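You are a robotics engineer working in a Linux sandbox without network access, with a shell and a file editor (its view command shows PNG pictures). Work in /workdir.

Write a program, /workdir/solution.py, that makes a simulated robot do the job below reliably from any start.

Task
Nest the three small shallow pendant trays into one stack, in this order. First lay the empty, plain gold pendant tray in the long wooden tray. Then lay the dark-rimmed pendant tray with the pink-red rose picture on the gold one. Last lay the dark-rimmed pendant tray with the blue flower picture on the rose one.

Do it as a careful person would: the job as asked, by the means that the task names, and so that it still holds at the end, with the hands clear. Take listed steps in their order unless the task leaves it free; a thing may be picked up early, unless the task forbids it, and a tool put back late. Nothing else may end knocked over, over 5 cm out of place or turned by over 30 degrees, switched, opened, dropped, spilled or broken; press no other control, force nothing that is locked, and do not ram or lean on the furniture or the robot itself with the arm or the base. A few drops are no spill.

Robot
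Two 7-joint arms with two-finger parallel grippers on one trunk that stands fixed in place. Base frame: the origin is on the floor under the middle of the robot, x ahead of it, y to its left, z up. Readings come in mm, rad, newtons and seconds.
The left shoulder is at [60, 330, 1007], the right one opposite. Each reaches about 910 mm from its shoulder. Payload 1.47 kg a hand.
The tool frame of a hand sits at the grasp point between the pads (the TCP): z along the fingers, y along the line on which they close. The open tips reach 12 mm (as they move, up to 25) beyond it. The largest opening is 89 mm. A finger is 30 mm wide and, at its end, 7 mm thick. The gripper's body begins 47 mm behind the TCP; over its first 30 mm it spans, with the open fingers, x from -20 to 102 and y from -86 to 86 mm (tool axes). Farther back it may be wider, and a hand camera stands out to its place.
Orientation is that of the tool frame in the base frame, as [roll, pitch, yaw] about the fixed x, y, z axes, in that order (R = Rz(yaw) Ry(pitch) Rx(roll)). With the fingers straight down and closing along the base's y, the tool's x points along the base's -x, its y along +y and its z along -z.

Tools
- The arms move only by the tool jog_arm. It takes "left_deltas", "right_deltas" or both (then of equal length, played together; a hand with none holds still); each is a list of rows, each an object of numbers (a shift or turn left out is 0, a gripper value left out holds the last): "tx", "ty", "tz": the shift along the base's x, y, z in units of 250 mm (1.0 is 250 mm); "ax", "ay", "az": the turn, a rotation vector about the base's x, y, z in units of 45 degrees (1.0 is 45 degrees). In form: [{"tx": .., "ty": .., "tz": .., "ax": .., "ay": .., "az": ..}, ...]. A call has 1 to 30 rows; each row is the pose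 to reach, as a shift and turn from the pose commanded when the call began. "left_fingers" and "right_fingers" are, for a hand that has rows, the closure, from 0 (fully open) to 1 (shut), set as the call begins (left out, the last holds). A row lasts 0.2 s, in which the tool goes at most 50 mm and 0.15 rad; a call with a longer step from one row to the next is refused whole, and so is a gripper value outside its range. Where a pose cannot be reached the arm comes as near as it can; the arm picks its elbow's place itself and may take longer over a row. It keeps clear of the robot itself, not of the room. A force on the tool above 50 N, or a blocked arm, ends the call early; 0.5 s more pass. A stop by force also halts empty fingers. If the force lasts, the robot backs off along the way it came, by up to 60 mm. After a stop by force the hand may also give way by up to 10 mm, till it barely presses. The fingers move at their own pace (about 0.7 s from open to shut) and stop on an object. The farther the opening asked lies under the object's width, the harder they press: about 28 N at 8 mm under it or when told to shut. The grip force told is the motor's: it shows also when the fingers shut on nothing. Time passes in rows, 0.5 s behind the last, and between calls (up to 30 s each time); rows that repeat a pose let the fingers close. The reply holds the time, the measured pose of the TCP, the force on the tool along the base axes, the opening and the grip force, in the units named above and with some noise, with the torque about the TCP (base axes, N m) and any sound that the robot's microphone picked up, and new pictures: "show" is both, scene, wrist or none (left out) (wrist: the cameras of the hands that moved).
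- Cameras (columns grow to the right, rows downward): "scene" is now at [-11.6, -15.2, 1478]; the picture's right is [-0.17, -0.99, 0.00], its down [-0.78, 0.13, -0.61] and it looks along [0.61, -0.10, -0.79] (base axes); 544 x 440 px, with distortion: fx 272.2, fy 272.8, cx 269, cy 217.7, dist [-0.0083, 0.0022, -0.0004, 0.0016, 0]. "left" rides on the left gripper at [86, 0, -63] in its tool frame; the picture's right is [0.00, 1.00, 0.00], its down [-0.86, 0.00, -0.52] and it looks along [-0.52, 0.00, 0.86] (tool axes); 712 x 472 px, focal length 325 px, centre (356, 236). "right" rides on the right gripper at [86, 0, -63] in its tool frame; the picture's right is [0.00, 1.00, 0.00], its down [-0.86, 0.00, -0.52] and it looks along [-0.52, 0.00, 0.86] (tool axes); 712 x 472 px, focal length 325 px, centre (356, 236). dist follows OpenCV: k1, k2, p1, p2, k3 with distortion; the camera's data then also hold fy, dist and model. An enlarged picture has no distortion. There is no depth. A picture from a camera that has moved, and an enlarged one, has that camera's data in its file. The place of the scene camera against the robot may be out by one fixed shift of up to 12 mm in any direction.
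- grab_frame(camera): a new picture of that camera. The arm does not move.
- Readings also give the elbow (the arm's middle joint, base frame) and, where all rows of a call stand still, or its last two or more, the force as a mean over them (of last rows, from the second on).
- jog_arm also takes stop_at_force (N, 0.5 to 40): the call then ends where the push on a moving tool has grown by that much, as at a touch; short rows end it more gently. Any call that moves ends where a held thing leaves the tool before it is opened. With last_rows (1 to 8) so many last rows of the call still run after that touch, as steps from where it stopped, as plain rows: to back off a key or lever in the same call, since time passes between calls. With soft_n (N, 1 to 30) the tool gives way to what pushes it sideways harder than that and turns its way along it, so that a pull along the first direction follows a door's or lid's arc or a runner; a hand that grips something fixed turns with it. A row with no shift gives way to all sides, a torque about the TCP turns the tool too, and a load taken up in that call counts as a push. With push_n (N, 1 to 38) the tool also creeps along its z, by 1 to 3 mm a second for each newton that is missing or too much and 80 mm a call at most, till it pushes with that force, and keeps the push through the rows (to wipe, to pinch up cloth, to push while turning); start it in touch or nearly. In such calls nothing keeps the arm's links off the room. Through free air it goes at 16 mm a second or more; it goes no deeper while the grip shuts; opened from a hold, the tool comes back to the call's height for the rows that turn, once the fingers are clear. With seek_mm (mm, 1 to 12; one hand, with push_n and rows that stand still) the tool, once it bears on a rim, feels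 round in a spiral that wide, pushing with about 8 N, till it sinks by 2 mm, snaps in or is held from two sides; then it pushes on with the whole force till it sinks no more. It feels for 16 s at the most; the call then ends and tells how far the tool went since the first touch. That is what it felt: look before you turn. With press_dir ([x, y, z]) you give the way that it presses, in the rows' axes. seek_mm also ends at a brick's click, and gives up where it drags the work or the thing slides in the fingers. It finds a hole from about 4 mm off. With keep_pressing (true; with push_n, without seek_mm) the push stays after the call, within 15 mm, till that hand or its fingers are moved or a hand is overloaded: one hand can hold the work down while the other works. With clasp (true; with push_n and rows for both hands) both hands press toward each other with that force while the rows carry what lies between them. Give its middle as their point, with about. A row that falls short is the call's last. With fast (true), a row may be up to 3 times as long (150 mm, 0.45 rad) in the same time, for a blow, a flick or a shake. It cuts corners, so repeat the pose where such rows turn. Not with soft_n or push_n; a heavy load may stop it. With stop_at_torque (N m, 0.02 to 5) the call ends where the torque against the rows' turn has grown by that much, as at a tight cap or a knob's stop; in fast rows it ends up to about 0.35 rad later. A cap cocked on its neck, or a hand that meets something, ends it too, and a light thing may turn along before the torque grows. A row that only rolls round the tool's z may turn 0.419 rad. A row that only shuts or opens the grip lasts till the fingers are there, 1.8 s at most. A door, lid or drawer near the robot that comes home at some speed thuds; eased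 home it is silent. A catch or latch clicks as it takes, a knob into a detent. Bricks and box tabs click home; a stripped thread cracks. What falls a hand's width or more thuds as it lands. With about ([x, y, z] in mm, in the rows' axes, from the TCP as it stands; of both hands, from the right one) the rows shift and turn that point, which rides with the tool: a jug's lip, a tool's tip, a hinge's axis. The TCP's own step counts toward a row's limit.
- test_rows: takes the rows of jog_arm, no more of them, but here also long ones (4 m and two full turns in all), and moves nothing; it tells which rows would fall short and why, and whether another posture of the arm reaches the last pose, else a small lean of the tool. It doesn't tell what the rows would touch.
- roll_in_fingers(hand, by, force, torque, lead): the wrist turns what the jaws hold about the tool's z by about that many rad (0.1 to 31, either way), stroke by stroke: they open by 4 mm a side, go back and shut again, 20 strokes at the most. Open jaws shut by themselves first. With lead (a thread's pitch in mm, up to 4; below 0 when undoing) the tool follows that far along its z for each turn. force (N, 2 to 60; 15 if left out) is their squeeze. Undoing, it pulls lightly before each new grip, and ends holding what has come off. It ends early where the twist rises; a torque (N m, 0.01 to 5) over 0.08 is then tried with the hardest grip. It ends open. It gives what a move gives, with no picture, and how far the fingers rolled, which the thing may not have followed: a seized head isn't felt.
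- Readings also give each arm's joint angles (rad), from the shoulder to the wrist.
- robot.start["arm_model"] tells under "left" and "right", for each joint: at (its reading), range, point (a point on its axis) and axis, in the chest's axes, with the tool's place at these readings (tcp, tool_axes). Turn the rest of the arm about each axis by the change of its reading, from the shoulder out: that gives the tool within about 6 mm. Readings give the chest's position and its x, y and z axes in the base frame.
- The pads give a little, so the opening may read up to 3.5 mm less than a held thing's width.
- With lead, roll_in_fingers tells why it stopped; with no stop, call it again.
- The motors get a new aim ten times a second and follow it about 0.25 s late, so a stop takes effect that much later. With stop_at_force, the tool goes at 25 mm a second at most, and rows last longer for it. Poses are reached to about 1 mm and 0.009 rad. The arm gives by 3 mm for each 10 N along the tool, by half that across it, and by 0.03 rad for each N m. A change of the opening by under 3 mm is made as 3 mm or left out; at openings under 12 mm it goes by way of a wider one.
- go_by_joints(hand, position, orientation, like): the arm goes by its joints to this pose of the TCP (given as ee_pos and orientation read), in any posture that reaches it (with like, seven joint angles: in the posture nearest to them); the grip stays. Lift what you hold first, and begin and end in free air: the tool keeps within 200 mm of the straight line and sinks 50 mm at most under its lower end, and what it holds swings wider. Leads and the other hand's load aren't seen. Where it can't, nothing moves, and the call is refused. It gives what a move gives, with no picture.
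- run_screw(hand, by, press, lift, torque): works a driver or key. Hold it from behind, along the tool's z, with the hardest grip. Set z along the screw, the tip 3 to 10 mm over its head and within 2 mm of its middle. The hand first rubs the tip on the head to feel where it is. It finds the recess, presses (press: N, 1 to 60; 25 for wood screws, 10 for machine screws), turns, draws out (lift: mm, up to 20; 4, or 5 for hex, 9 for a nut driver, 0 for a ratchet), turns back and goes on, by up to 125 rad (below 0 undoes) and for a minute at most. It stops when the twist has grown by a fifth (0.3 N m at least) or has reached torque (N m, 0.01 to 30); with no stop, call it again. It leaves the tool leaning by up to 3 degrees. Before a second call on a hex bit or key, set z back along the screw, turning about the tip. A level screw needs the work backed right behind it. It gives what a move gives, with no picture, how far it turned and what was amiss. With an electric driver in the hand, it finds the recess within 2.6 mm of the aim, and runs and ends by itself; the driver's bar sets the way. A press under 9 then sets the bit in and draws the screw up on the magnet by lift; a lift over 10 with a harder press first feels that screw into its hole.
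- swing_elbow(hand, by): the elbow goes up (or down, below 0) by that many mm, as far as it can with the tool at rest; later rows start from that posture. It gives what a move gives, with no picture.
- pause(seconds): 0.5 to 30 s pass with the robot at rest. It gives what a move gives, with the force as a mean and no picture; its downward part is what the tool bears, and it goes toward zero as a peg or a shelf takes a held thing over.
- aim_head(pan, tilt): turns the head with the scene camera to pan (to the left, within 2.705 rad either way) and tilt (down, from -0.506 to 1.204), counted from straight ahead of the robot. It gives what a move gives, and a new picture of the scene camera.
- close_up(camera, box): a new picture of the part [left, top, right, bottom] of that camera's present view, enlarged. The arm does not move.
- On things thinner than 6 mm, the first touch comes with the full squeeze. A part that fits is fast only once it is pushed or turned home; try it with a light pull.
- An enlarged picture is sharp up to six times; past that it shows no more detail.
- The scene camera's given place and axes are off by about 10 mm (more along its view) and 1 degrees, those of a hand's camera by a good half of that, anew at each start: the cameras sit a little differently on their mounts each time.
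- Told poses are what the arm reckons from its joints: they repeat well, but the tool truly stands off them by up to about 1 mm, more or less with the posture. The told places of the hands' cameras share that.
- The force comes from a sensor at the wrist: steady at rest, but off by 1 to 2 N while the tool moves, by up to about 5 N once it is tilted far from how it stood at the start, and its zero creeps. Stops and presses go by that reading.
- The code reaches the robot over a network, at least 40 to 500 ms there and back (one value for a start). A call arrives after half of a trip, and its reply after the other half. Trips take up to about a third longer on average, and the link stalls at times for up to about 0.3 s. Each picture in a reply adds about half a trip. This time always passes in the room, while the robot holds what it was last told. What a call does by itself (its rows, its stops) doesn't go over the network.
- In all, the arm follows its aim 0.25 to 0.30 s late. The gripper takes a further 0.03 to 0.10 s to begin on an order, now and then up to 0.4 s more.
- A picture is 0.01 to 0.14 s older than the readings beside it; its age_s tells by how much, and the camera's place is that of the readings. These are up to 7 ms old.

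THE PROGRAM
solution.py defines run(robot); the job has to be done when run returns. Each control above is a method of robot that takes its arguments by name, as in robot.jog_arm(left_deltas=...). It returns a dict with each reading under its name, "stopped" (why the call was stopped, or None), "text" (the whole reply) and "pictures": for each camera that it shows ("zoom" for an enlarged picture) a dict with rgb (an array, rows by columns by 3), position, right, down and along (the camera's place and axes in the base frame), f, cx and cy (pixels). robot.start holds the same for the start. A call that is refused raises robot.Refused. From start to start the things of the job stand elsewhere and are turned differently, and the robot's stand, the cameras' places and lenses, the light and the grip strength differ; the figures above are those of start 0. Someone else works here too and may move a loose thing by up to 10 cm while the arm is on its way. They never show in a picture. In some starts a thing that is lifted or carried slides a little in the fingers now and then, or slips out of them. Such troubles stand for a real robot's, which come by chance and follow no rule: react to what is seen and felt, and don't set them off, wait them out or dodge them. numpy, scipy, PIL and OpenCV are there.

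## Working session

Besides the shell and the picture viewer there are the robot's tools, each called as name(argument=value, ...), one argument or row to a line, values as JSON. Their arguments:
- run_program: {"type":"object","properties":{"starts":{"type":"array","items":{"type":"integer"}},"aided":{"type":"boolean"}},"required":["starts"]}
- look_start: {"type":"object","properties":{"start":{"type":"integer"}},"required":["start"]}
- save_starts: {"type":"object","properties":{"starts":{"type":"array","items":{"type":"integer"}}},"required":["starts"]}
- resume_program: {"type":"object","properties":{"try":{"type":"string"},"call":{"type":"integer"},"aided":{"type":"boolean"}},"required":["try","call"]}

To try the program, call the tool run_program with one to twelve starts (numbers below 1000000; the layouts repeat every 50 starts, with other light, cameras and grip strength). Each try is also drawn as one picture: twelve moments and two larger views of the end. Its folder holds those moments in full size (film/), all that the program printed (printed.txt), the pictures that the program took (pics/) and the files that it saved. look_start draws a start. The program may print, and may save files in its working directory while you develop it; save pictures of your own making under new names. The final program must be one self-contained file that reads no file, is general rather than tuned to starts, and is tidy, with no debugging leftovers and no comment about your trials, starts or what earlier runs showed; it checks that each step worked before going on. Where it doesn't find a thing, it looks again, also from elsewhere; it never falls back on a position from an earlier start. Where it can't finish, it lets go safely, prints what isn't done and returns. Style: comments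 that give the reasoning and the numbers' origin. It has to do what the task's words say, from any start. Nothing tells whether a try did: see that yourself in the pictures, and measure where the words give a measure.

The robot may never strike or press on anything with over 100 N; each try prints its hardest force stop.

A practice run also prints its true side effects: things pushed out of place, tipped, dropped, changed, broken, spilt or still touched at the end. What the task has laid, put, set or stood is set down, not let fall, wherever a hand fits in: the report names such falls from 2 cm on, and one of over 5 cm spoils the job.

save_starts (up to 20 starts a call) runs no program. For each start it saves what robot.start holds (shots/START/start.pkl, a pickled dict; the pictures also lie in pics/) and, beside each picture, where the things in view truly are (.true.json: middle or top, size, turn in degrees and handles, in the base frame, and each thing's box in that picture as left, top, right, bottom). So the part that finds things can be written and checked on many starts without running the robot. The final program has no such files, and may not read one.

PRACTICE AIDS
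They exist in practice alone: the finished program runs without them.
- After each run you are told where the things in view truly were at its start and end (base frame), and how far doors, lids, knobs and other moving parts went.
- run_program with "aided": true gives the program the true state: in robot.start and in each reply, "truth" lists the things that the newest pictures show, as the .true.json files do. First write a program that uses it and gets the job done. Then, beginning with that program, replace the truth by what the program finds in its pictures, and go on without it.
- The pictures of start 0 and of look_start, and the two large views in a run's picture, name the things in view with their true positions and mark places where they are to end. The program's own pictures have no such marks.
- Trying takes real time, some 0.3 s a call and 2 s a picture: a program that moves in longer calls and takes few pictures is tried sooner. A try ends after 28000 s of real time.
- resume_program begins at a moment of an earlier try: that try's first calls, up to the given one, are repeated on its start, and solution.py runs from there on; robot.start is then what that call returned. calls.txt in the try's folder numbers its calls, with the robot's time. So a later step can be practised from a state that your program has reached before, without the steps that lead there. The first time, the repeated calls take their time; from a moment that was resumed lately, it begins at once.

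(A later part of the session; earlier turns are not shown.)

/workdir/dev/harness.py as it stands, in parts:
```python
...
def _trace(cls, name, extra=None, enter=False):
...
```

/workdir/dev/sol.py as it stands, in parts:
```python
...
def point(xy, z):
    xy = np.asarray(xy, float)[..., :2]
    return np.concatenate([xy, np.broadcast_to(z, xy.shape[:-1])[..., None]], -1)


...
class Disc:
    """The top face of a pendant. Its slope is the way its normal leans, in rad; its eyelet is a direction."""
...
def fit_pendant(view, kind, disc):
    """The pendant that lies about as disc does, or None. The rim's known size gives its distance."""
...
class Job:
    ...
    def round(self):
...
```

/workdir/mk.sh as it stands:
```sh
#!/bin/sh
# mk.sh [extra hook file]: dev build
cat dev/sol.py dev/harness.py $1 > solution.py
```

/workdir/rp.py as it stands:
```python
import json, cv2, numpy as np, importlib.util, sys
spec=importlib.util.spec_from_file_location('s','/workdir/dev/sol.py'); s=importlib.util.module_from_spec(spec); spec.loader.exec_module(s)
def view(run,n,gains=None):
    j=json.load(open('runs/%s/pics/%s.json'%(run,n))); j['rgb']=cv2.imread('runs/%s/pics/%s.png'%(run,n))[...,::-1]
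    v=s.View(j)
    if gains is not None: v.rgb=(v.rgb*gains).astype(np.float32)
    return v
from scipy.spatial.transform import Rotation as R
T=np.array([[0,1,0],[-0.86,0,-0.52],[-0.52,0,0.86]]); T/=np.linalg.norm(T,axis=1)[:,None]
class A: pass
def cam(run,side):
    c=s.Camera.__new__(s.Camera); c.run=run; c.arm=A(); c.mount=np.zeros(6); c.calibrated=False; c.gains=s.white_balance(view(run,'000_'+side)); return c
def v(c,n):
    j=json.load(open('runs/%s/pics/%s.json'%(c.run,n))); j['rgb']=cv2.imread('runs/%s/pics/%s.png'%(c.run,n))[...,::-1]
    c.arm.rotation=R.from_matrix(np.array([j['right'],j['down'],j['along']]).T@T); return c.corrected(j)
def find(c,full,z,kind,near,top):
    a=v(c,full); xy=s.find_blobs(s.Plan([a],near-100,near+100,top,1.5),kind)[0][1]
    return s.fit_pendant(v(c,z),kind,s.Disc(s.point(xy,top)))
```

```bash
cd /workdir && ls runs/041_start7114/pics | grep -E '^(44[3-6]|489|49[01]|599|60[01]|63[0-3]).*png' | tr '\n' ' '; cat runs/041_start7114/pics/563_zoom.json; echo; cat runs/041_start7114/pics/562_left.json; echo; python - <<'EOF'
from rp import *
run='041_start7114'; c=cam(run,'left'); c.mount=np.array([8.069,1.984,-4.041,-0.006,0,-0.002])
z=v(c,'563_zoom'); rng=np.random.default_rng(2); k=0; Z=[]
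for i in range(4000):
    g=s.point(np.array([727.5,124.5])+rng.uniform(-3,3,2),770+rng.uniform(-2,2))
    d=s.fit_pendant(z,s.ROSE,s.Disc(g))
    if d is None or abs(d.top-770.5)>3: k+=1; print(g.round(1),d and d.centre) if k<10 else 0
print('fit failures',k)
EOF
```

```text
443_left.png 444_zoom.png 445_zoom.png 489_left.png 490_zoom.png 491_zoom.png 599_left.png 600_zoom.png 601_zoom.png 630_left.png 631_zoom.png 632_zoom.png {"position": [738.3, 155.8, 871.0], "right": [0.9945, -0.1053, 0.0008], "down": [-0.0904, -0.8507, 0.5178], "along": [-0.0539, -0.515, -0.8555], "f": 908.7, "cx": 442.6, "cy": 430.1, "age_s": 0.036}
{"position": [738.5, 155.8, 871.1], "right": [0.9945, -0.1053, 0.0012], "down": [-0.0906, -0.8506, 0.518], "along": [-0.0536, -0.5153, -0.8554], "f": 325.4, "cx": 356.0, "cy": 236.0, "age_s": 0.026}
fit failures 0
```

```bash
cd /workdir && cat > dev/hook_th.py <<'EOF'
_trace(Tray, 'finger_room'); _trace(None, 'find_tray')
EOF
./mk.sh dev/hook_th.py; awk 'length>120' dev/sol.py; sed -n '/def measure_tray/,/does not find/p' dev/sol.py
```

```text
    def measure_tray(self, arm):
        for twist in (arm.twist, 30, 330):    # each further look from another side
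            # The camera looks across the hand, so a far tray shows only while it is on the shoulder's side.
            near = self.tray.middle
            if arm.distance(near) > REACH:
                twist = min(twist, 40) if twist < 180 else max(twist, 320)
            view = arm.look_from(near + 50 * heading(arm.camera_side(near, twist)), SURVEY, twist)
            tray = find_tray([view], near - 280, near + 280, self.edge[0])
            if tray is None:
                self.survey_tray()
                continue
            self.tray = refine_tray(view, tray)
            shift = self.tray.middle - near
            if self.surveyed and length(shift) < 60:    # the scene camera's error is the same at the edge
                self.edge[0] += shift[0]
            self.surveyed = False
            if length(shift) < 45:    # else part of it may have been out of view
                if self.level == 0 and length(self.goal() - self.pin[0]) > 10:
                    self.choose_goal()
                return
        raise Mishap("the hand camera does not find the wooden tray")
```

run_program(
  starts=[7114,8025,8076,8127,8178,8229,8280,8331],
)

```text
start 7114: the program ran to its end; ended at 362 s after 213 calls; force stops 0; side effects: none; picture: runs/043_start7114/film.png
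truly, at the start (base frame, mm): empty pendant tray middle [606.0, -24.0, 761.0], turned 140.0 degrees; work tray top [739.0, 61.0, 764.0], turned -87.0 degrees; rose pendant middle [644.0, 180.0, 761.0], turned 5.0 degrees; bluebell pendant middle [603.0, -195.0, 761.0], turned 19.0 degrees; wooden work tray middle [739.0, 61.0, 767.0], turned -87.0 degrees; punch drawer middle [932.0, 435.0, 770.0], slid to 0.0 (shut 0.0, open 135.0)
truly, at the end (base frame, mm): empty pendant tray middle [734.0, 35.0, 765.0], turned -180.0 degrees; work tray top [745.0, 59.0, 764.0], turned -90.0 degrees; rose pendant middle [733.0, 36.0, 768.0], turned -178.0 degrees; bluebell pendant middle [732.0, 43.0, 771.0], turned 0.0 degrees
truly, parts that move: punch drawer slides from 0 (shut) to 135 (open) mm: 0 at the start, 0 to 0 on the way, 0 at the end; punch lever turns from -18 (shut) to 8 (open) degrees: -18 at the start, -18 to -18 on the way, -18 at the end; punch ram slides from -18 (shut) to 8 (open) mm: -17.6 at the start, -17.6 to -17.6 on the way, -17.6 at the end
Looking again: the gold pendant is not where it was seen
Looking again: the fingers did not come down beside the pendant
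Looking again: the blue flower pendant is not in the fingers
The three pendant trays are nested in the wooden tray.

start 8025: the program ran to its end; ended at 238 s after 150 calls; force stops 0; side effects: none; picture: runs/043_start8025/film.png
truly, at the start (base frame, mm): empty pendant tray middle [628.0, -27.0, 761.0], turned 64.0 degrees; work tray top [703.0, 343.0, 764.0], turned -99.0 degrees; rose pendant middle [593.0, 486.0, 761.0], turned -76.0 degrees; bluebell pendant middle [643.0, -253.0, 761.0], turned -102.0 degrees; wooden work tray middle [703.0, 343.0, 767.0], turned -99.0 degrees; navy backing disc middle [912.0, -41.0, 761.0], turned -90.0 degrees; flat glue brush middle [908.0, -235.0, 764.0], turned 73.0 degrees
truly, at the end (base frame, mm): empty pendant tray middle [703.0, 341.0, 765.0], turned 150.0 degrees; work tray top [703.0, 343.0, 764.0], turned -99.0 degrees; rose pendant middle [707.0, 341.0, 768.0], turned -161.0 degrees; bluebell pendant middle [707.0, 348.0, 771.0], turned -25.0 degrees
truly, parts that move: punch lever turns from -18 (shut) to 8 (open) degrees: -18 at the start, -18 to -18 on the way, -18 at the end; punch drawer slides from 0 (shut) to 135 (open) mm: 0 at the start, 0 to 0 on the way, 0 at the end; punch ram slides from -18 (shut) to 8 (open) mm: -17.6 at the start, -17.6 to -17.6 on the way, -17.6 at the end; heat tool switch slides from 0 (shut) to 10 (open) mm: 0 at the start, 0 to 0 on the way, 0 at the end
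The three pendant trays are nested in the wooden tray.

start 8076: the program ran to its end; ended at 208 s after 149 calls; force stops 0; side effects: none; picture: runs/043_start8076/film.png
truly, at the start (base frame, mm): empty pendant tray middle [656.0, -338.0, 761.0], turned -119.0 degrees; work tray top [627.0, -18.0, 764.0], turned 1.0 degrees; rose pendant middle [636.0, 182.0, 761.0], turned 147.0 degrees; wooden work tray middle [627.0, -18.0, 767.0], turned 1.0 degrees
truly, at the end (base frame, mm): empty pendant tray middle [630.0, -15.0, 765.0], turned -90.0 degrees; work tray top [627.0, -18.0, 764.0], turned 1.0 degrees; rose pendant middle [622.0, -15.0, 768.0], turned 85.0 degrees; bluebell pendant middle [630.0, -16.0, 771.0], turned -84.0 degrees; kraft price tag middle [802.0, 710.0, 760.0], turned -90.0 degrees
truly, parts that move: heat tool switch slides from 0 (shut) to 10 (open) mm: 0 at the start, 0 to 0 on the way, 0 at the end; punch drawer slides from 0 (shut) to 135 (open) mm: 0 at the start, 0 to 0 on the way, 0 at the end; punch lever turns from -18 (shut) to 8 (open) degrees: -18 at the start, -18 to -18 on the way, -18 at the end; punch ram slides from -18 (shut) to 8 (open) mm: -17.6 at the start, -17.6 to -17.6 on the way, -17.6 at the end
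Looking again: the gold pendant is not in the fingers
The three pendant trays are nested in the wooden tray.

start 8127: the program ran to its end; ended at 360 s after 257 calls; force stops 0; side effects: none; picture: runs/043_start8127/film.png
truly, at the start (base frame, mm): empty pendant tray middle [670.0, -55.0, 761.0], turned -79.0 degrees; work tray top [704.0, 183.0, 764.0], turned -91.0 degrees; rose pendant middle [576.0, 141.0, 761.0], turned -84.0 degrees; bluebell pendant middle [653.0, -250.0, 761.0], turned -44.0 degrees; wooden work tray middle [704.0, 183.0, 767.0], turned -91.0 degrees; ochre-inked charm middle [861.0, 47.0, 764.0], turned -52.0 degrees
truly, at the end (base frame, mm): empty pendant tray middle [715.0, 187.0, 765.0], turned 3.0 degrees; work tray top [714.0, 182.0, 764.0], turned -92.0 degrees; rose pendant middle [718.0, 188.0, 768.0], turned -18.0 degrees; bluebell pendant middle [717.0, 188.0, 771.0], turned -10.0 degrees; kraft price tag middle [802.0, 710.0, 760.0], turned -90.0 degrees
truly, parts that move: punch lever turns from -18 (shut) to 8 (open) degrees: -18 at the start, -18 to -18 on the way, -18 at the end; punch drawer slides from 0 (shut) to 135 (open) mm: 0 at the start, 0 to 0 on the way, 0 at the end; punch ram slides from -18 (shut) to 8 (open) mm: -17.6 at the start, -17.6 to -17.6 on the way, -17.6 at the end
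Looking again: the rose pendant is not in the fingers
Looking again: the rose pendant is not in the fingers
Looking again: the blue flower pendant is not in the fingers
Looking again: the blue flower pendant is not in the fingers
The three pendant trays are nested in the wooden tray.

start 8178: the program ran to its end; ended at 326 s after 212 calls; force stops 0; side effects: none; picture: runs/043_start8178/film.png
truly, at the start (base frame, mm): empty pendant tray middle [596.0, -191.0, 761.0], turned -7.0 degrees; work tray top [664.0, 196.0, 764.0], turned -148.0 degrees; rose pendant middle [651.0, 386.0, 761.0], turned -72.0 degrees; bluebell pendant middle [685.0, -127.0, 761.0], turned 103.0 degrees; navy backing disc middle [862.0, -91.0, 761.0], turned -90.0 degrees; flat glue brush middle [858.0, -285.0, 764.0], turned 73.0 degrees; ochre-inked charm middle [861.0, 47.0, 764.0], turned -52.0 degrees; ink-stained scrap paper middle [903.0, -35.0, 760.0], its own corners [[830.0, 48.0, 760.0], [829.0, -118.0, 763.0], [975.0, -119.0, 760.0], [976.0, 47.0, 763.0]], 100% lying open; lid middle [975.0, -255.0, 830.0], turned -90.0 degrees; felt-faced presser middle [930.0, -335.0, 792.0], turned -90.0 degrees; wooden work tray middle [664.0, 196.0, 767.0], turned -148.0 degrees; decoupage glue jar middle [975.0, -255.0, 796.0], turned -90.0 degrees; finished flower charm middle [943.0, 121.0, 764.0], turned -62.0 degrees
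truly, at the end (base frame, mm): empty pendant tray middle [666.0, 198.0, 765.0], turned -59.0 degrees; work tray top [664.0, 196.0, 764.0], turned -148.0 degrees; rose pendant middle [666.0, 196.0, 768.0], turned -77.0 degrees; bluebell pendant middle [659.0, 192.0, 771.0], turned 132.0 degrees; kraft price tag middle [802.0, 710.0, 760.0], turned -90.0 degrees
truly, parts that move: punch lever turns from -18 (shut) to 8 (open) degrees: -18 at the start, -18 to -18 on the way, -18 at the end; punch drawer slides from 0 (shut) to 135 (open) mm: 0 at the start, 0 to 0 on the way, 0 at the end; punch ram slides from -18 (shut) to 8 (open) mm: -17.6 at the start, -17.6 to -17.6 on the way, -17.6 at the end
Looking again: the rose pendant is not in the fingers
Looking again: the rose pendant is not in the fingers
The three pendant trays are nested in the wooden tray.

start 8229: the program ran to its end; ended at 250 s after 165 calls; force stops 0; side effects: none; picture: runs/043_start8229/film.png
truly, at the start (base frame, mm): empty pendant tray middle [769.0, -187.0, 761.0], turned -95.0 degrees; work tray top [668.0, 97.0, 764.0], turned -171.0 degrees; rose pendant middle [778.0, 406.0, 761.0], turned 146.0 degrees; bluebell pendant middle [538.0, -372.0, 761.0], turned 67.0 degrees; wooden work tray middle [668.0, 97.0, 767.0], turned -171.0 degrees
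truly, at the end (base frame, mm): empty pendant tray middle [622.0, 91.0, 765.0], turned -73.0 degrees; work tray top [668.0, 97.0, 764.0], turned -171.0 degrees; rose pendant middle [614.0, 90.0, 768.0], turned 91.0 degrees; bluebell pendant middle [615.0, 89.0, 771.0], turned 99.0 degrees; kraft price tag middle [802.0, 760.0, 760.0], turned -90.0 degrees
truly, parts that move: punch drawer slides from 0 (shut) to 135 (open) mm: 0 at the start, 0 to 0 on the way, 0 at the end; punch lever turns from -18 (shut) to 8 (open) degrees: -18 at the start, -18 to -18 on the way, -18 at the end; punch ram slides from -18 (shut) to 8 (open) mm: -17.6 at the start, -17.6 to -17.6 on the way, -17.6 at the end; heat tool switch slides from 0 (shut) to 10 (open) mm: 0 at the start, 0 to 0 on the way, 0 at the end
The three pendant trays are nested in the wooden tray.

start 8280: the program ran to its end; ended at 556 s after 380 calls; force stops 0; side effects: none; picture: runs/043_start8280/film.png
truly, at the start (base frame, mm): empty pendant tray middle [555.0, -414.0, 761.0], turned 81.0 degrees; work tray top [711.0, 5.0, 764.0], turned -81.0 degrees; rose pendant middle [662.0, 223.0, 761.0], turned 118.0 degrees; bluebell pendant middle [720.0, -476.0, 761.0], turned 176.0 degrees; wooden work tray middle [711.0, 5.0, 767.0], turned -81.0 degrees; ochre-inked charm middle [861.0, -3.0, 764.0], turned -52.0 degrees
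truly, at the end (base frame, mm): empty pendant tray middle [714.0, -26.0, 765.0], turned 179.0 degrees; work tray top [720.0, 11.0, 764.0], turned -85.0 degrees; rose pendant middle [715.0, -17.0, 768.0], turned 3.0 degrees; bluebell pendant middle [716.0, -25.0, 771.0], turned -161.0 degrees; kraft price tag middle [802.0, 660.0, 760.0], turned -90.0 degrees; kraft price tag middle [805.0, 745.0, 760.0], turned -90.0 degrees
truly, parts that move: heat tool switch slides from 0 (shut) to 10 (open) mm: 0 at the start, 0 to 0 on the way, 0 at the end; punch lever turns from -18 (shut) to 8 (open) degrees: -18 at the start, -18 to -18 on the way, -18 at the end; punch drawer slides from 0 (shut) to 135 (open) mm: 0 at the start, 0 to 0 on the way, 0 at the end; punch ram slides from -18 (shut) to 8 (open) mm: -17.6 at the start, -17.6 to -17.6 on the way, -17.6 at the end
Looking again: the gold pendant is not where it was seen
Looking again: the rose pendant is not in the fingers
Looking again: the blue flower pendant is not in the fingers
Looking again: the blue flower pendant is not in the fingers
Looking again: the blue flower pendant is not in the fingers
Looking again: the blue flower pendant is not in the fingers
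The three pendant trays are nested in the wooden tray.

start 8331: the program ran to its end; ended at 231 s after 169 calls; force stops 0; side effects: none; picture: runs/043_start8331/film.png
truly, at the start (base frame, mm): empty pendant tray middle [612.0, -144.0, 761.0], turned 152.0 degrees; work tray top [689.0, 181.0, 764.0], turned -81.0 degrees; rose pendant middle [554.0, 70.0, 761.0], turned -83.0 degrees; bluebell pendant middle [679.0, -291.0, 761.0], turned -157.0 degrees; wooden work tray middle [689.0, 181.0, 767.0], turned -81.0 degrees; ochre-inked charm middle [861.0, 47.0, 764.0], turned -52.0 degrees; punch lever middle [923.0, 385.0, 870.0], turned to -18.0 degrees (shut -18.0, open 8.0); finished flower charm middle [943.0, 121.0, 764.0], turned -62.0 degrees; punch drawer middle [882.0, 385.0, 770.0], slid to 0.0 (shut 0.0, open 135.0); punch ram middle [930.0, 385.0, 834.0], slid to -17.6 (shut -18.0, open 8.0); twine loop middle [964.0, 148.0, 761.0]; twine loop middle [970.0, 146.0, 761.0]; ink-stained scrap paper middle [903.0, -35.0, 760.0], its own corners [[830.0, 48.0, 760.0], [829.0, -118.0, 763.0], [975.0, -119.0, 760.0], [976.0, 47.0, 763.0]], 100% lying open; navy backing disc middle [862.0, -91.0, 761.0], turned -90.0 degrees; twine knot middle [983.0, 168.0, 763.0], turned -90.0 degrees; circle punch middle [910.0, 385.0, 810.0], turned -90.0 degrees
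truly, at the end (base frame, mm): empty pendant tray middle [691.0, 178.0, 765.0], turned -167.0 degrees; work tray top [689.0, 181.0, 764.0], turned -81.0 degrees; rose pendant middle [689.0, 184.0, 768.0], turned -3.0 degrees; bluebell pendant middle [691.0, 176.0, 771.0], turned -147.0 degrees; kraft price tag middle [802.0, 710.0, 760.0], turned -90.0 degrees
truly, parts that move: punch lever turns from -18 (shut) to 8 (open) degrees: -18 at the start, -18 to -18 on the way, -18 at the end; punch drawer slides from 0 (shut) to 135 (open) mm: 0 at the start, 0 to 0 on the way, 0 at the end; punch ram slides from -18 (shut) to 8 (open) mm: -17.6 at the start, -17.6 to -17.6 on the way, -17.6 at the end
The three pendant trays are nested in the wooden tray.
```

```bash
cd /workdir && cp dev/sol.py solution.py && wc -l solution.py && sed -n 1,330p solution.py
```

```text
1168 solution.py
"""Nest three pendant trays in the long wooden tray: the gold one, the rose on it, the blue flower on top.

The job runs as rounds of "look, decide, do one thing". A round finds the pendant whose turn it is and
either accepts it as laid, slides it to where it can be gripped, sets it down for the other hand, or lays
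it. Since every round begins with a look, a slip or a thing moved by someone else costs only a round.

Lengths are in mm, angles in degrees, places in the base frame.
"""
from collections import namedtuple

import cv2
import numpy as np
from scipy.ndimage import gaussian_filter1d
from scipy.optimize import least_squares
from scipy.spatial.transform import Rotation

GOLD, ROSE, BLUE = ORDER = ("gold", "rose", "blue flower")

# Sizes of the things. A pendant is a 32 x 3 dish with a rim of about 1 and an eyelet of 8 on one side;
# the wooden tray is 270 x 110 x 14, with walls of 5 and a floor of 4.
TABLE, TRAY_FLOOR, WALL_TOP = 760.0, 764.0, 774.0
RADIUS, PICTURE_RADIUS, THICK = 16.0, 14.9, 3.0
EYELET_AT, EYELET_RADIUS = 20.0, 3.5
TRAY_HALF, WALL = np.array([135.0, 55.0]), 5.0

# The hand. All places of a hand are those of its "tip": the point between the fingertips.
TIP = 25.0                    # the fingertips stand this far beyond the TCP at a pendant's width
WRIST = 260.0                 # from the tip back to the wrist
REACH = 705.0                 # from shoulder to wrist, as planned for; the arm is straight at 721
STRETCH = 716.0               # beyond this the hand leans back toward the shoulder
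FULL_GAP = 89.0
OPEN_GAP = 45.0               # 6.5 of play on either side of a pendant, and still fits the tray
WIDE_GAP = 57.0               # also clears an eyelet that points at a finger
GRIP_GAP = 22.0               # 10 under the pendant's width gives the full squeeze
HOLD_GAP = 28.0               # held, the gap reads over this (the pads give up to 3.5); empty, GRIP_GAP
OPEN_TIPS = 1.5               # at OPEN_GAP the fingertips stand this much short of the tip
FINGER_HALF, FINGER_THICK = 15.0, 10.0    # 7 thick at the end, about 10 at the height of the tray's wall
PAD_END = 13.0                # off the fingers' middle; the farthest that a pendant is still held firmly
GRIP_LEANS = (4, 8, 12, 16)   # with more lean, even the low end of a pad passes over a pendant
TWISTS = np.arange(20.0, 341.0, 5.0)      # the last joint's range leaves out 20 either side of twist 0
FINGERS_DOWN = Rotation.from_matrix(np.diag([-1.0, 1.0, -1.0]))

# Heights of the tip.
CARRY = WALL_TOP + 9          # just over the wall, so that a pendant that slips falls only 2 cm
HOVER = 800.0                 # a close look; what lies below is still seen past the fingers
LOOK = 890.0                  # shows 10 cm all round, as far as a thing may have been moved
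SURVEY = 960.0                # shows the whole wooden tray
PARK = np.array([450.0, 660.0, 995.0])    # beside the scene camera's view of the table, over all on it

DISH_HOOK = 11.0              # the edge of the shut fingers meets the rim this far from a pendant's middle
DISH_TOUCH = DISH_HOOK - 4    # and is set into the dish with 4 to spare
SIGHT_OFFSET = 52.0           # the stack is sighted this far toward the hand camera: in full view, eyelets apart
APART = 70.0                  # between pendants' middles: leaves room for the open fingers round one of them
NESTED = 3.0                  # pendants count as nested within a tenth of their width
FLAT = 4.0                    # a pendant with an edge up on another leans by 5.4 at least
STEEP = 16.0                  # a steeper one has its middle a whole thickness off the ground
ROUNDS = 60                   # a plain job takes 6 rounds; the rest is for slips and slides
ANGLES = np.arange(0.0, 360.0, 4.0)    # rays round a pendant, about 1 apart on its rim

Grip = namedtuple("Grip", "tip twist lean gap floor")


class Mishap(Exception):
    """A step did not work; the next round looks at how things stand."""


class Unfinished(Exception):
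    """The job cannot be finished."""


# ---------------------------------------------------------------- geometry

def heading(degrees):
    angle = np.radians(degrees)
    return np.stack([np.cos(angle), np.sin(angle)], -1)


def square_axes(degrees):
    return heading(np.array([degrees, degrees + 90]))


def direction(xy):
    return np.degrees(np.arctan2(xy[..., 1], xy[..., 0]))


def length(vectors):
    return np.linalg.norm(vectors, axis=-1)


def skew(a, b):
    """The angle between two lines, 0 to 90."""
    return np.abs((a - b + 90) % 180 - 90)


def point(xy, z):
    xy = np.asarray(xy, float)[..., :2]
    return np.concatenate([xy, np.broadcast_to(z, xy.shape[:-1])[..., None]], -1)


def grid(low, high, step):
    ticks = (np.arange(a, b + by / 2, by) for a, b, by in np.broadcast(low, high, step))
    return np.stack(np.meshgrid(*ticks, indexing="ij"), -1)


def finger_sweep(side, gap, step=3):
    """The ground that the fingers pass over from this gap to a pendant's rim, counted from the tip."""
    sweep = grid((-FINGER_HALF, RADIUS), (FINGER_HALF, gap / 2 + FINGER_THICK), step).reshape(-1, 2)
    return np.r_[sweep, -sweep] @ square_axes(side)


class Tray:
    """The outline of the wooden tray."""

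    def __init__(self, middle, yaw):
        self.middle, self.yaw = np.array(middle, float), yaw
        self.axes = square_axes(yaw)

    def outside(self, xy):
        """The distance from the outline, below zero within it."""
        beyond = np.abs((xy - self.middle) @ self.axes.T) - TRAY_HALF
        return length(np.maximum(beyond, 0)) + np.minimum(beyond.max(-1), 0)

    def off_wall(self, xy):
        return np.abs(self.outside(xy) + WALL / 2) - WALL / 2

    def carried(self, xy, before):
        """Where a place in the tray is now, if it was at xy when the tray lay as before."""
        turn = (self.yaw - before.yaw + 90) % 180 - 90
        return self.middle + (xy - before.middle) @ square_axes(turn)

    def floor(self, xy):
        return np.where(self.outside(xy) < -WALL / 2, TRAY_FLOOR, TABLE)

    def finger_room(self, xy):
        """What the open fingers have to spare between the walls here."""
        return -self.outside(xy) - WALL - OPEN_GAP / 2 - FINGER_THICK


class Disc:
    """The top face of a pendant. Its slope is the way its normal leans, in rad; its eyelet is a direction."""

    def __init__(self, centre, slope=(0.0, 0.0)):
        self.centre, self.slope = np.array(centre, float), np.array(slope, float)
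        self.xy, self.top = self.centre[:2], self.centre[2]
        self.tilt = np.degrees(length(self.slope))
        self.flat, self.raised = self.tilt < FLAT, self.tilt > STEEP
        self.axes = Rotation.from_rotvec([-self.slope[1], self.slope[0], 0]).as_matrix().T
        self.eyelet = self.view = None

    def at(self, offsets):
        return self.centre + offsets @ self.axes[:2]

    def rays(self, radii):
        return self.at(heading(ANGLES)[:, None] * np.asarray(radii)[:, None])


# ---------------------------------------------------------------- pictures

class View:
    """A picture with the place and axes of its camera."""

    def __init__(self, picture):
        self.rgb = np.asarray(picture["rgb"], np.float32)
        self.place = np.array(picture["position"], float)
        self.axes = np.array([picture[name] for name in ("right", "down", "along")], float)
        self.focal = np.array([picture["f"], picture.get("fy", picture["f"])])
        self.middle = np.array([picture["cx"], picture["cy"]])
        self.size = np.array(self.rgb.shape[1::-1])

    def pixels(self, points):
        local = (points - self.place) @ self.axes.T
        return self.middle + self.focal * local[..., :2] / np.maximum(local[..., 2:], 1e-3)

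    def colours(self, points):
        """The colours at a table of points, and which of them are in the picture."""
        at = self.pixels(points) - 0.5
        inside = np.clip(at, 0, self.size - 1)
        return cv2.remap(self.rgb, inside.astype(np.float32), None, cv2.INTER_LINEAR), (at == inside).all(-1)

    def box(self, points):
        """The part of the picture to enlarge for these points; a sixth at least, as less is no sharper."""
        at = self.pixels(points).reshape(-1, 2)
        span = np.clip(at.max(0) - at.min(0), self.size / 6, self.size)
        corner = np.clip((at.max(0) + at.min(0) - span) / 2, 0, self.size - span)
        return [int(v) for v in (*corner, *(corner + span))]


class Plan:
    """Pictures redrawn as seen from straight above, for things at height z."""

    def __init__(self, views, low, high, z, step):
        self.xy, self.step = grid(low, high, step), step
        self.rgb = np.zeros(self.xy.shape[:2] + (3,), np.float32)
        self.seen = np.zeros(self.xy.shape[:2], bool)
        for view in views:
            rgb, seen = view.colours(point(self.xy, z))
            self.rgb[seen & ~self.seen] = rgb[seen & ~self.seen]
            self.seen |= seen

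    def band_mean(self, values, distance, inner, outer, reach):
        """Round every cell: the mean of values where distance(offset) is in a band, and the share seen."""
        reach = self.step * np.ceil(reach / self.step)
        distances = distance(grid((-reach, -reach), (reach, reach), self.step))
        kernel = ((distances >= inner) & (distances <= outer)).astype(np.float32)
        total, share = (cv2.filter2D((layer * self.seen).astype(np.float32), -1, kernel / kernel.sum(),
                                     borderType=cv2.BORDER_CONSTANT) for layer in (values, 1))
        return total / np.maximum(share, 0.05), share

    def ring_mean(self, values, inner, outer):
        return self.band_mean(values, length, inner, outer, outer)


def tints(rgb):
    """Yellowness, redness and lightness as logarithms, so that the first two don't change with the light."""
    r, g, b = np.moveaxis(np.log(rgb + 8), -1, 0)    # the 8 keeps the grain of black parts colourless
    return g - b, r - g, (r + g + b) / 3


def white_balance(view):
    """The gains that take out a camera's colour cast, from the paler half of the table in one picture."""
    plan = Plan([view], (600, -500), (850, 500), TABLE, 4.0)
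    if plan.seen.mean() < 0.2:
        return np.ones(3)
    yellow, red, light = tints(plan.rgb[plan.seen])
    pale = light >= np.median(light)
    # With no cast, the whitewash has a redness of 0.065 and a yellowness of 0.115.
    return np.exp(np.clip([0.065 - np.median(red[pale]), 0, np.median(yellow[pale]) - 0.115], -0.2, 0.2))


def goldness(rgb):
    """About 0.6 on gold, 0.45 where it glares, and near 0 on wood, which is as red as it is yellow."""
    yellow, red, _ = tints(rgb)
    return yellow - np.abs(red)


def likeness(rgb, kind):
    """0 to 1: how far a colour is that of this pendant's face."""
    yellow, red, _ = tints(rgb)
    if kind == GOLD:
        return np.clip((goldness(rgb) - 0.1) / 0.35, 0, 1)
    if kind == ROSE:    # red less yellow is 0.8 on the rose and 0 on wood; purple has far less yellow
        return np.clip((red - yellow - 0.25) / 0.3, 0, 1) * (yellow > -0.35)
    return np.clip((-yellow - 0.05) / 0.2, 0, 1) * (red < 0.1)    # the flower's yellowness is -0.4


def brownness(rgb):
    """About 0.3 on the wooden tray and 0.1 on the whitewashed table."""
    yellow, red, _ = tints(rgb)
    return np.clip(np.minimum(yellow + 0.05, red), 0, 0.35)


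def find_blobs(plan, kind):
    """Pendant-sized patches of the right colour as (score, place), best first. A pendant scores near 1."""
    like = likeness(plan.rgb, kind)
    inside, share = plan.ring_mean(like, 0, 14 if kind == GOLD else 11)
    around = plan.ring_mean(like, 17, 26)[0]
    if kind == GOLD:
        score = inside - around
    else:    # a flower fills about half of its picture, and has a dark border
        light = tints(plan.rgb)[2]
        dark = plan.ring_mean(light, 18, 24)[0] - plan.ring_mean(light, 11, 14)[0]
        score = 2 * np.maximum(inside - 3 * around, 0) * np.clip(0.4 + dark, 0, 1)
    score[share < 0.8] = 0
    blobs = []
    while score.max() > 0.15 and len(blobs) < 4:
        cell = np.unravel_index(score.argmax(), score.shape)
        blobs.append((score[cell], plan.xy[cell]))
        score[length(plan.xy - plan.xy[cell]) < 25] = 0
    return blobs


def rim_edges(view, disc, kind, reach, blur):
    """The best edge on each ray, within reach of the disc's: the gold one's outline, or a picture's border."""
    step, margin = 0.05, 20
    radius = RADIUS if kind == GOLD else PICTURE_RADIUS
    radii = radius + np.arange(-reach / step - margin, reach / step + margin) * step
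    points = disc.rays(radii)
    rgb, seen = view.colours(points)
    rgb = gaussian_filter1d(rgb, blur / step, axis=1)
    if kind == GOLD:
        signal = -3 * np.clip(goldness(rgb), 0.05, 0.5)
    else:    # from the black border to the rim, both the light and the share of gold in it jump
        signal = np.log(np.maximum(rgb[..., :2].min(-1) - rgb[..., 2], 0) + 8) + tints(rgb)[2]
    shift = int(2 * blur / step)
    rise = gaussian_filter1d(np.roll(signal, -shift, 1) - np.roll(signal, shift, 1), blur / step, axis=1) * seen
    rays, best = np.arange(len(ANGLES)), margin + rise[:, margin:-margin].argmax(1)
    return points[rays, best], radii[best], rise[rays, best] > 0.3    # grain stays well under 0.3


def on_one_oval(radii, strong):
    """The largest set of edges that one oval (two harmonics through five spread rays) passes within 0.6."""
    count = len(ANGLES)
    waves = np.c_[np.ones(count), heading(ANGLES), heading(2 * ANGLES)]
    random = np.random.default_rng(0)
    picks = (np.arange(5) * count // 5 + random.integers(0, count, (200, 1)) + random.integers(-5, 6, (200, 5))) % count
    ovals = np.linalg.solve(waves[picks], radii[picks][..., None])[..., 0] @ waves.T
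    agree = (np.abs(ovals - radii) < 0.6) & strong
    return agree[agree.sum(1).argmax()]


def rim_misfit(view, disc, kind, edges):
    sight, rays = view.place - disc.centre, edges - view.place
    offsets = sight - rays * ((sight @ disc.axes[2]) / (rays @ disc.axes[2]))[:, None]
    radii = length(offsets)
    if kind != GOLD:
        return radii - PICTURE_RADIUS
    # The side wall that faces the camera may or may not look gold, so the edge may lie anywhere across it.
    side = np.maximum(THICK * (offsets @ sight) / radii / (sight @ disc.axes[2]), 0)
    return radii - np.clip(radii, RADIUS, RADIUS + side)


def fit_pendant(view, kind, disc):
    """The pendant that lies about as disc does, or None. The rim's known size gives its distance."""
    pixel = length(disc.centre - view.place) / view.focal[0]
    blur = np.clip(0.6 * pixel, 0.15, 0.45)
    for reach in (8, 5, 2.5, 2.5 if kind == GOLD else 0.8):
        edges, radii, use = rim_edges(view, disc, kind, reach, blur)
        rough = reach > 3
        if rough:
            use = on_one_oval(radii, use)
        if use.mean() < 0.3:
            return None
        # An oval fits two tilts; the slope as an extra misfit picks the flatter.
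        fit = least_squares(lambda p: np.r_[rim_misfit(view, Disc(p[:3], p[3:]), kind, edges[use]), p[3:]],
                            np.r_[disc.centre, disc.slope], loss="cauchy", f_scale=0.6 if rough else 0.15,
                            x_scale=[1, 1, 5, 0.1, 0.1], max_nfev=40)
        disc = Disc(fit.x[:3], fit.x[3:])
        if disc.tilt > 80:
            return None
    round_share = np.mean(use & (np.abs(rim_misfit(view, disc, kind, edges)) < 0.15 + pixel / 2))
```

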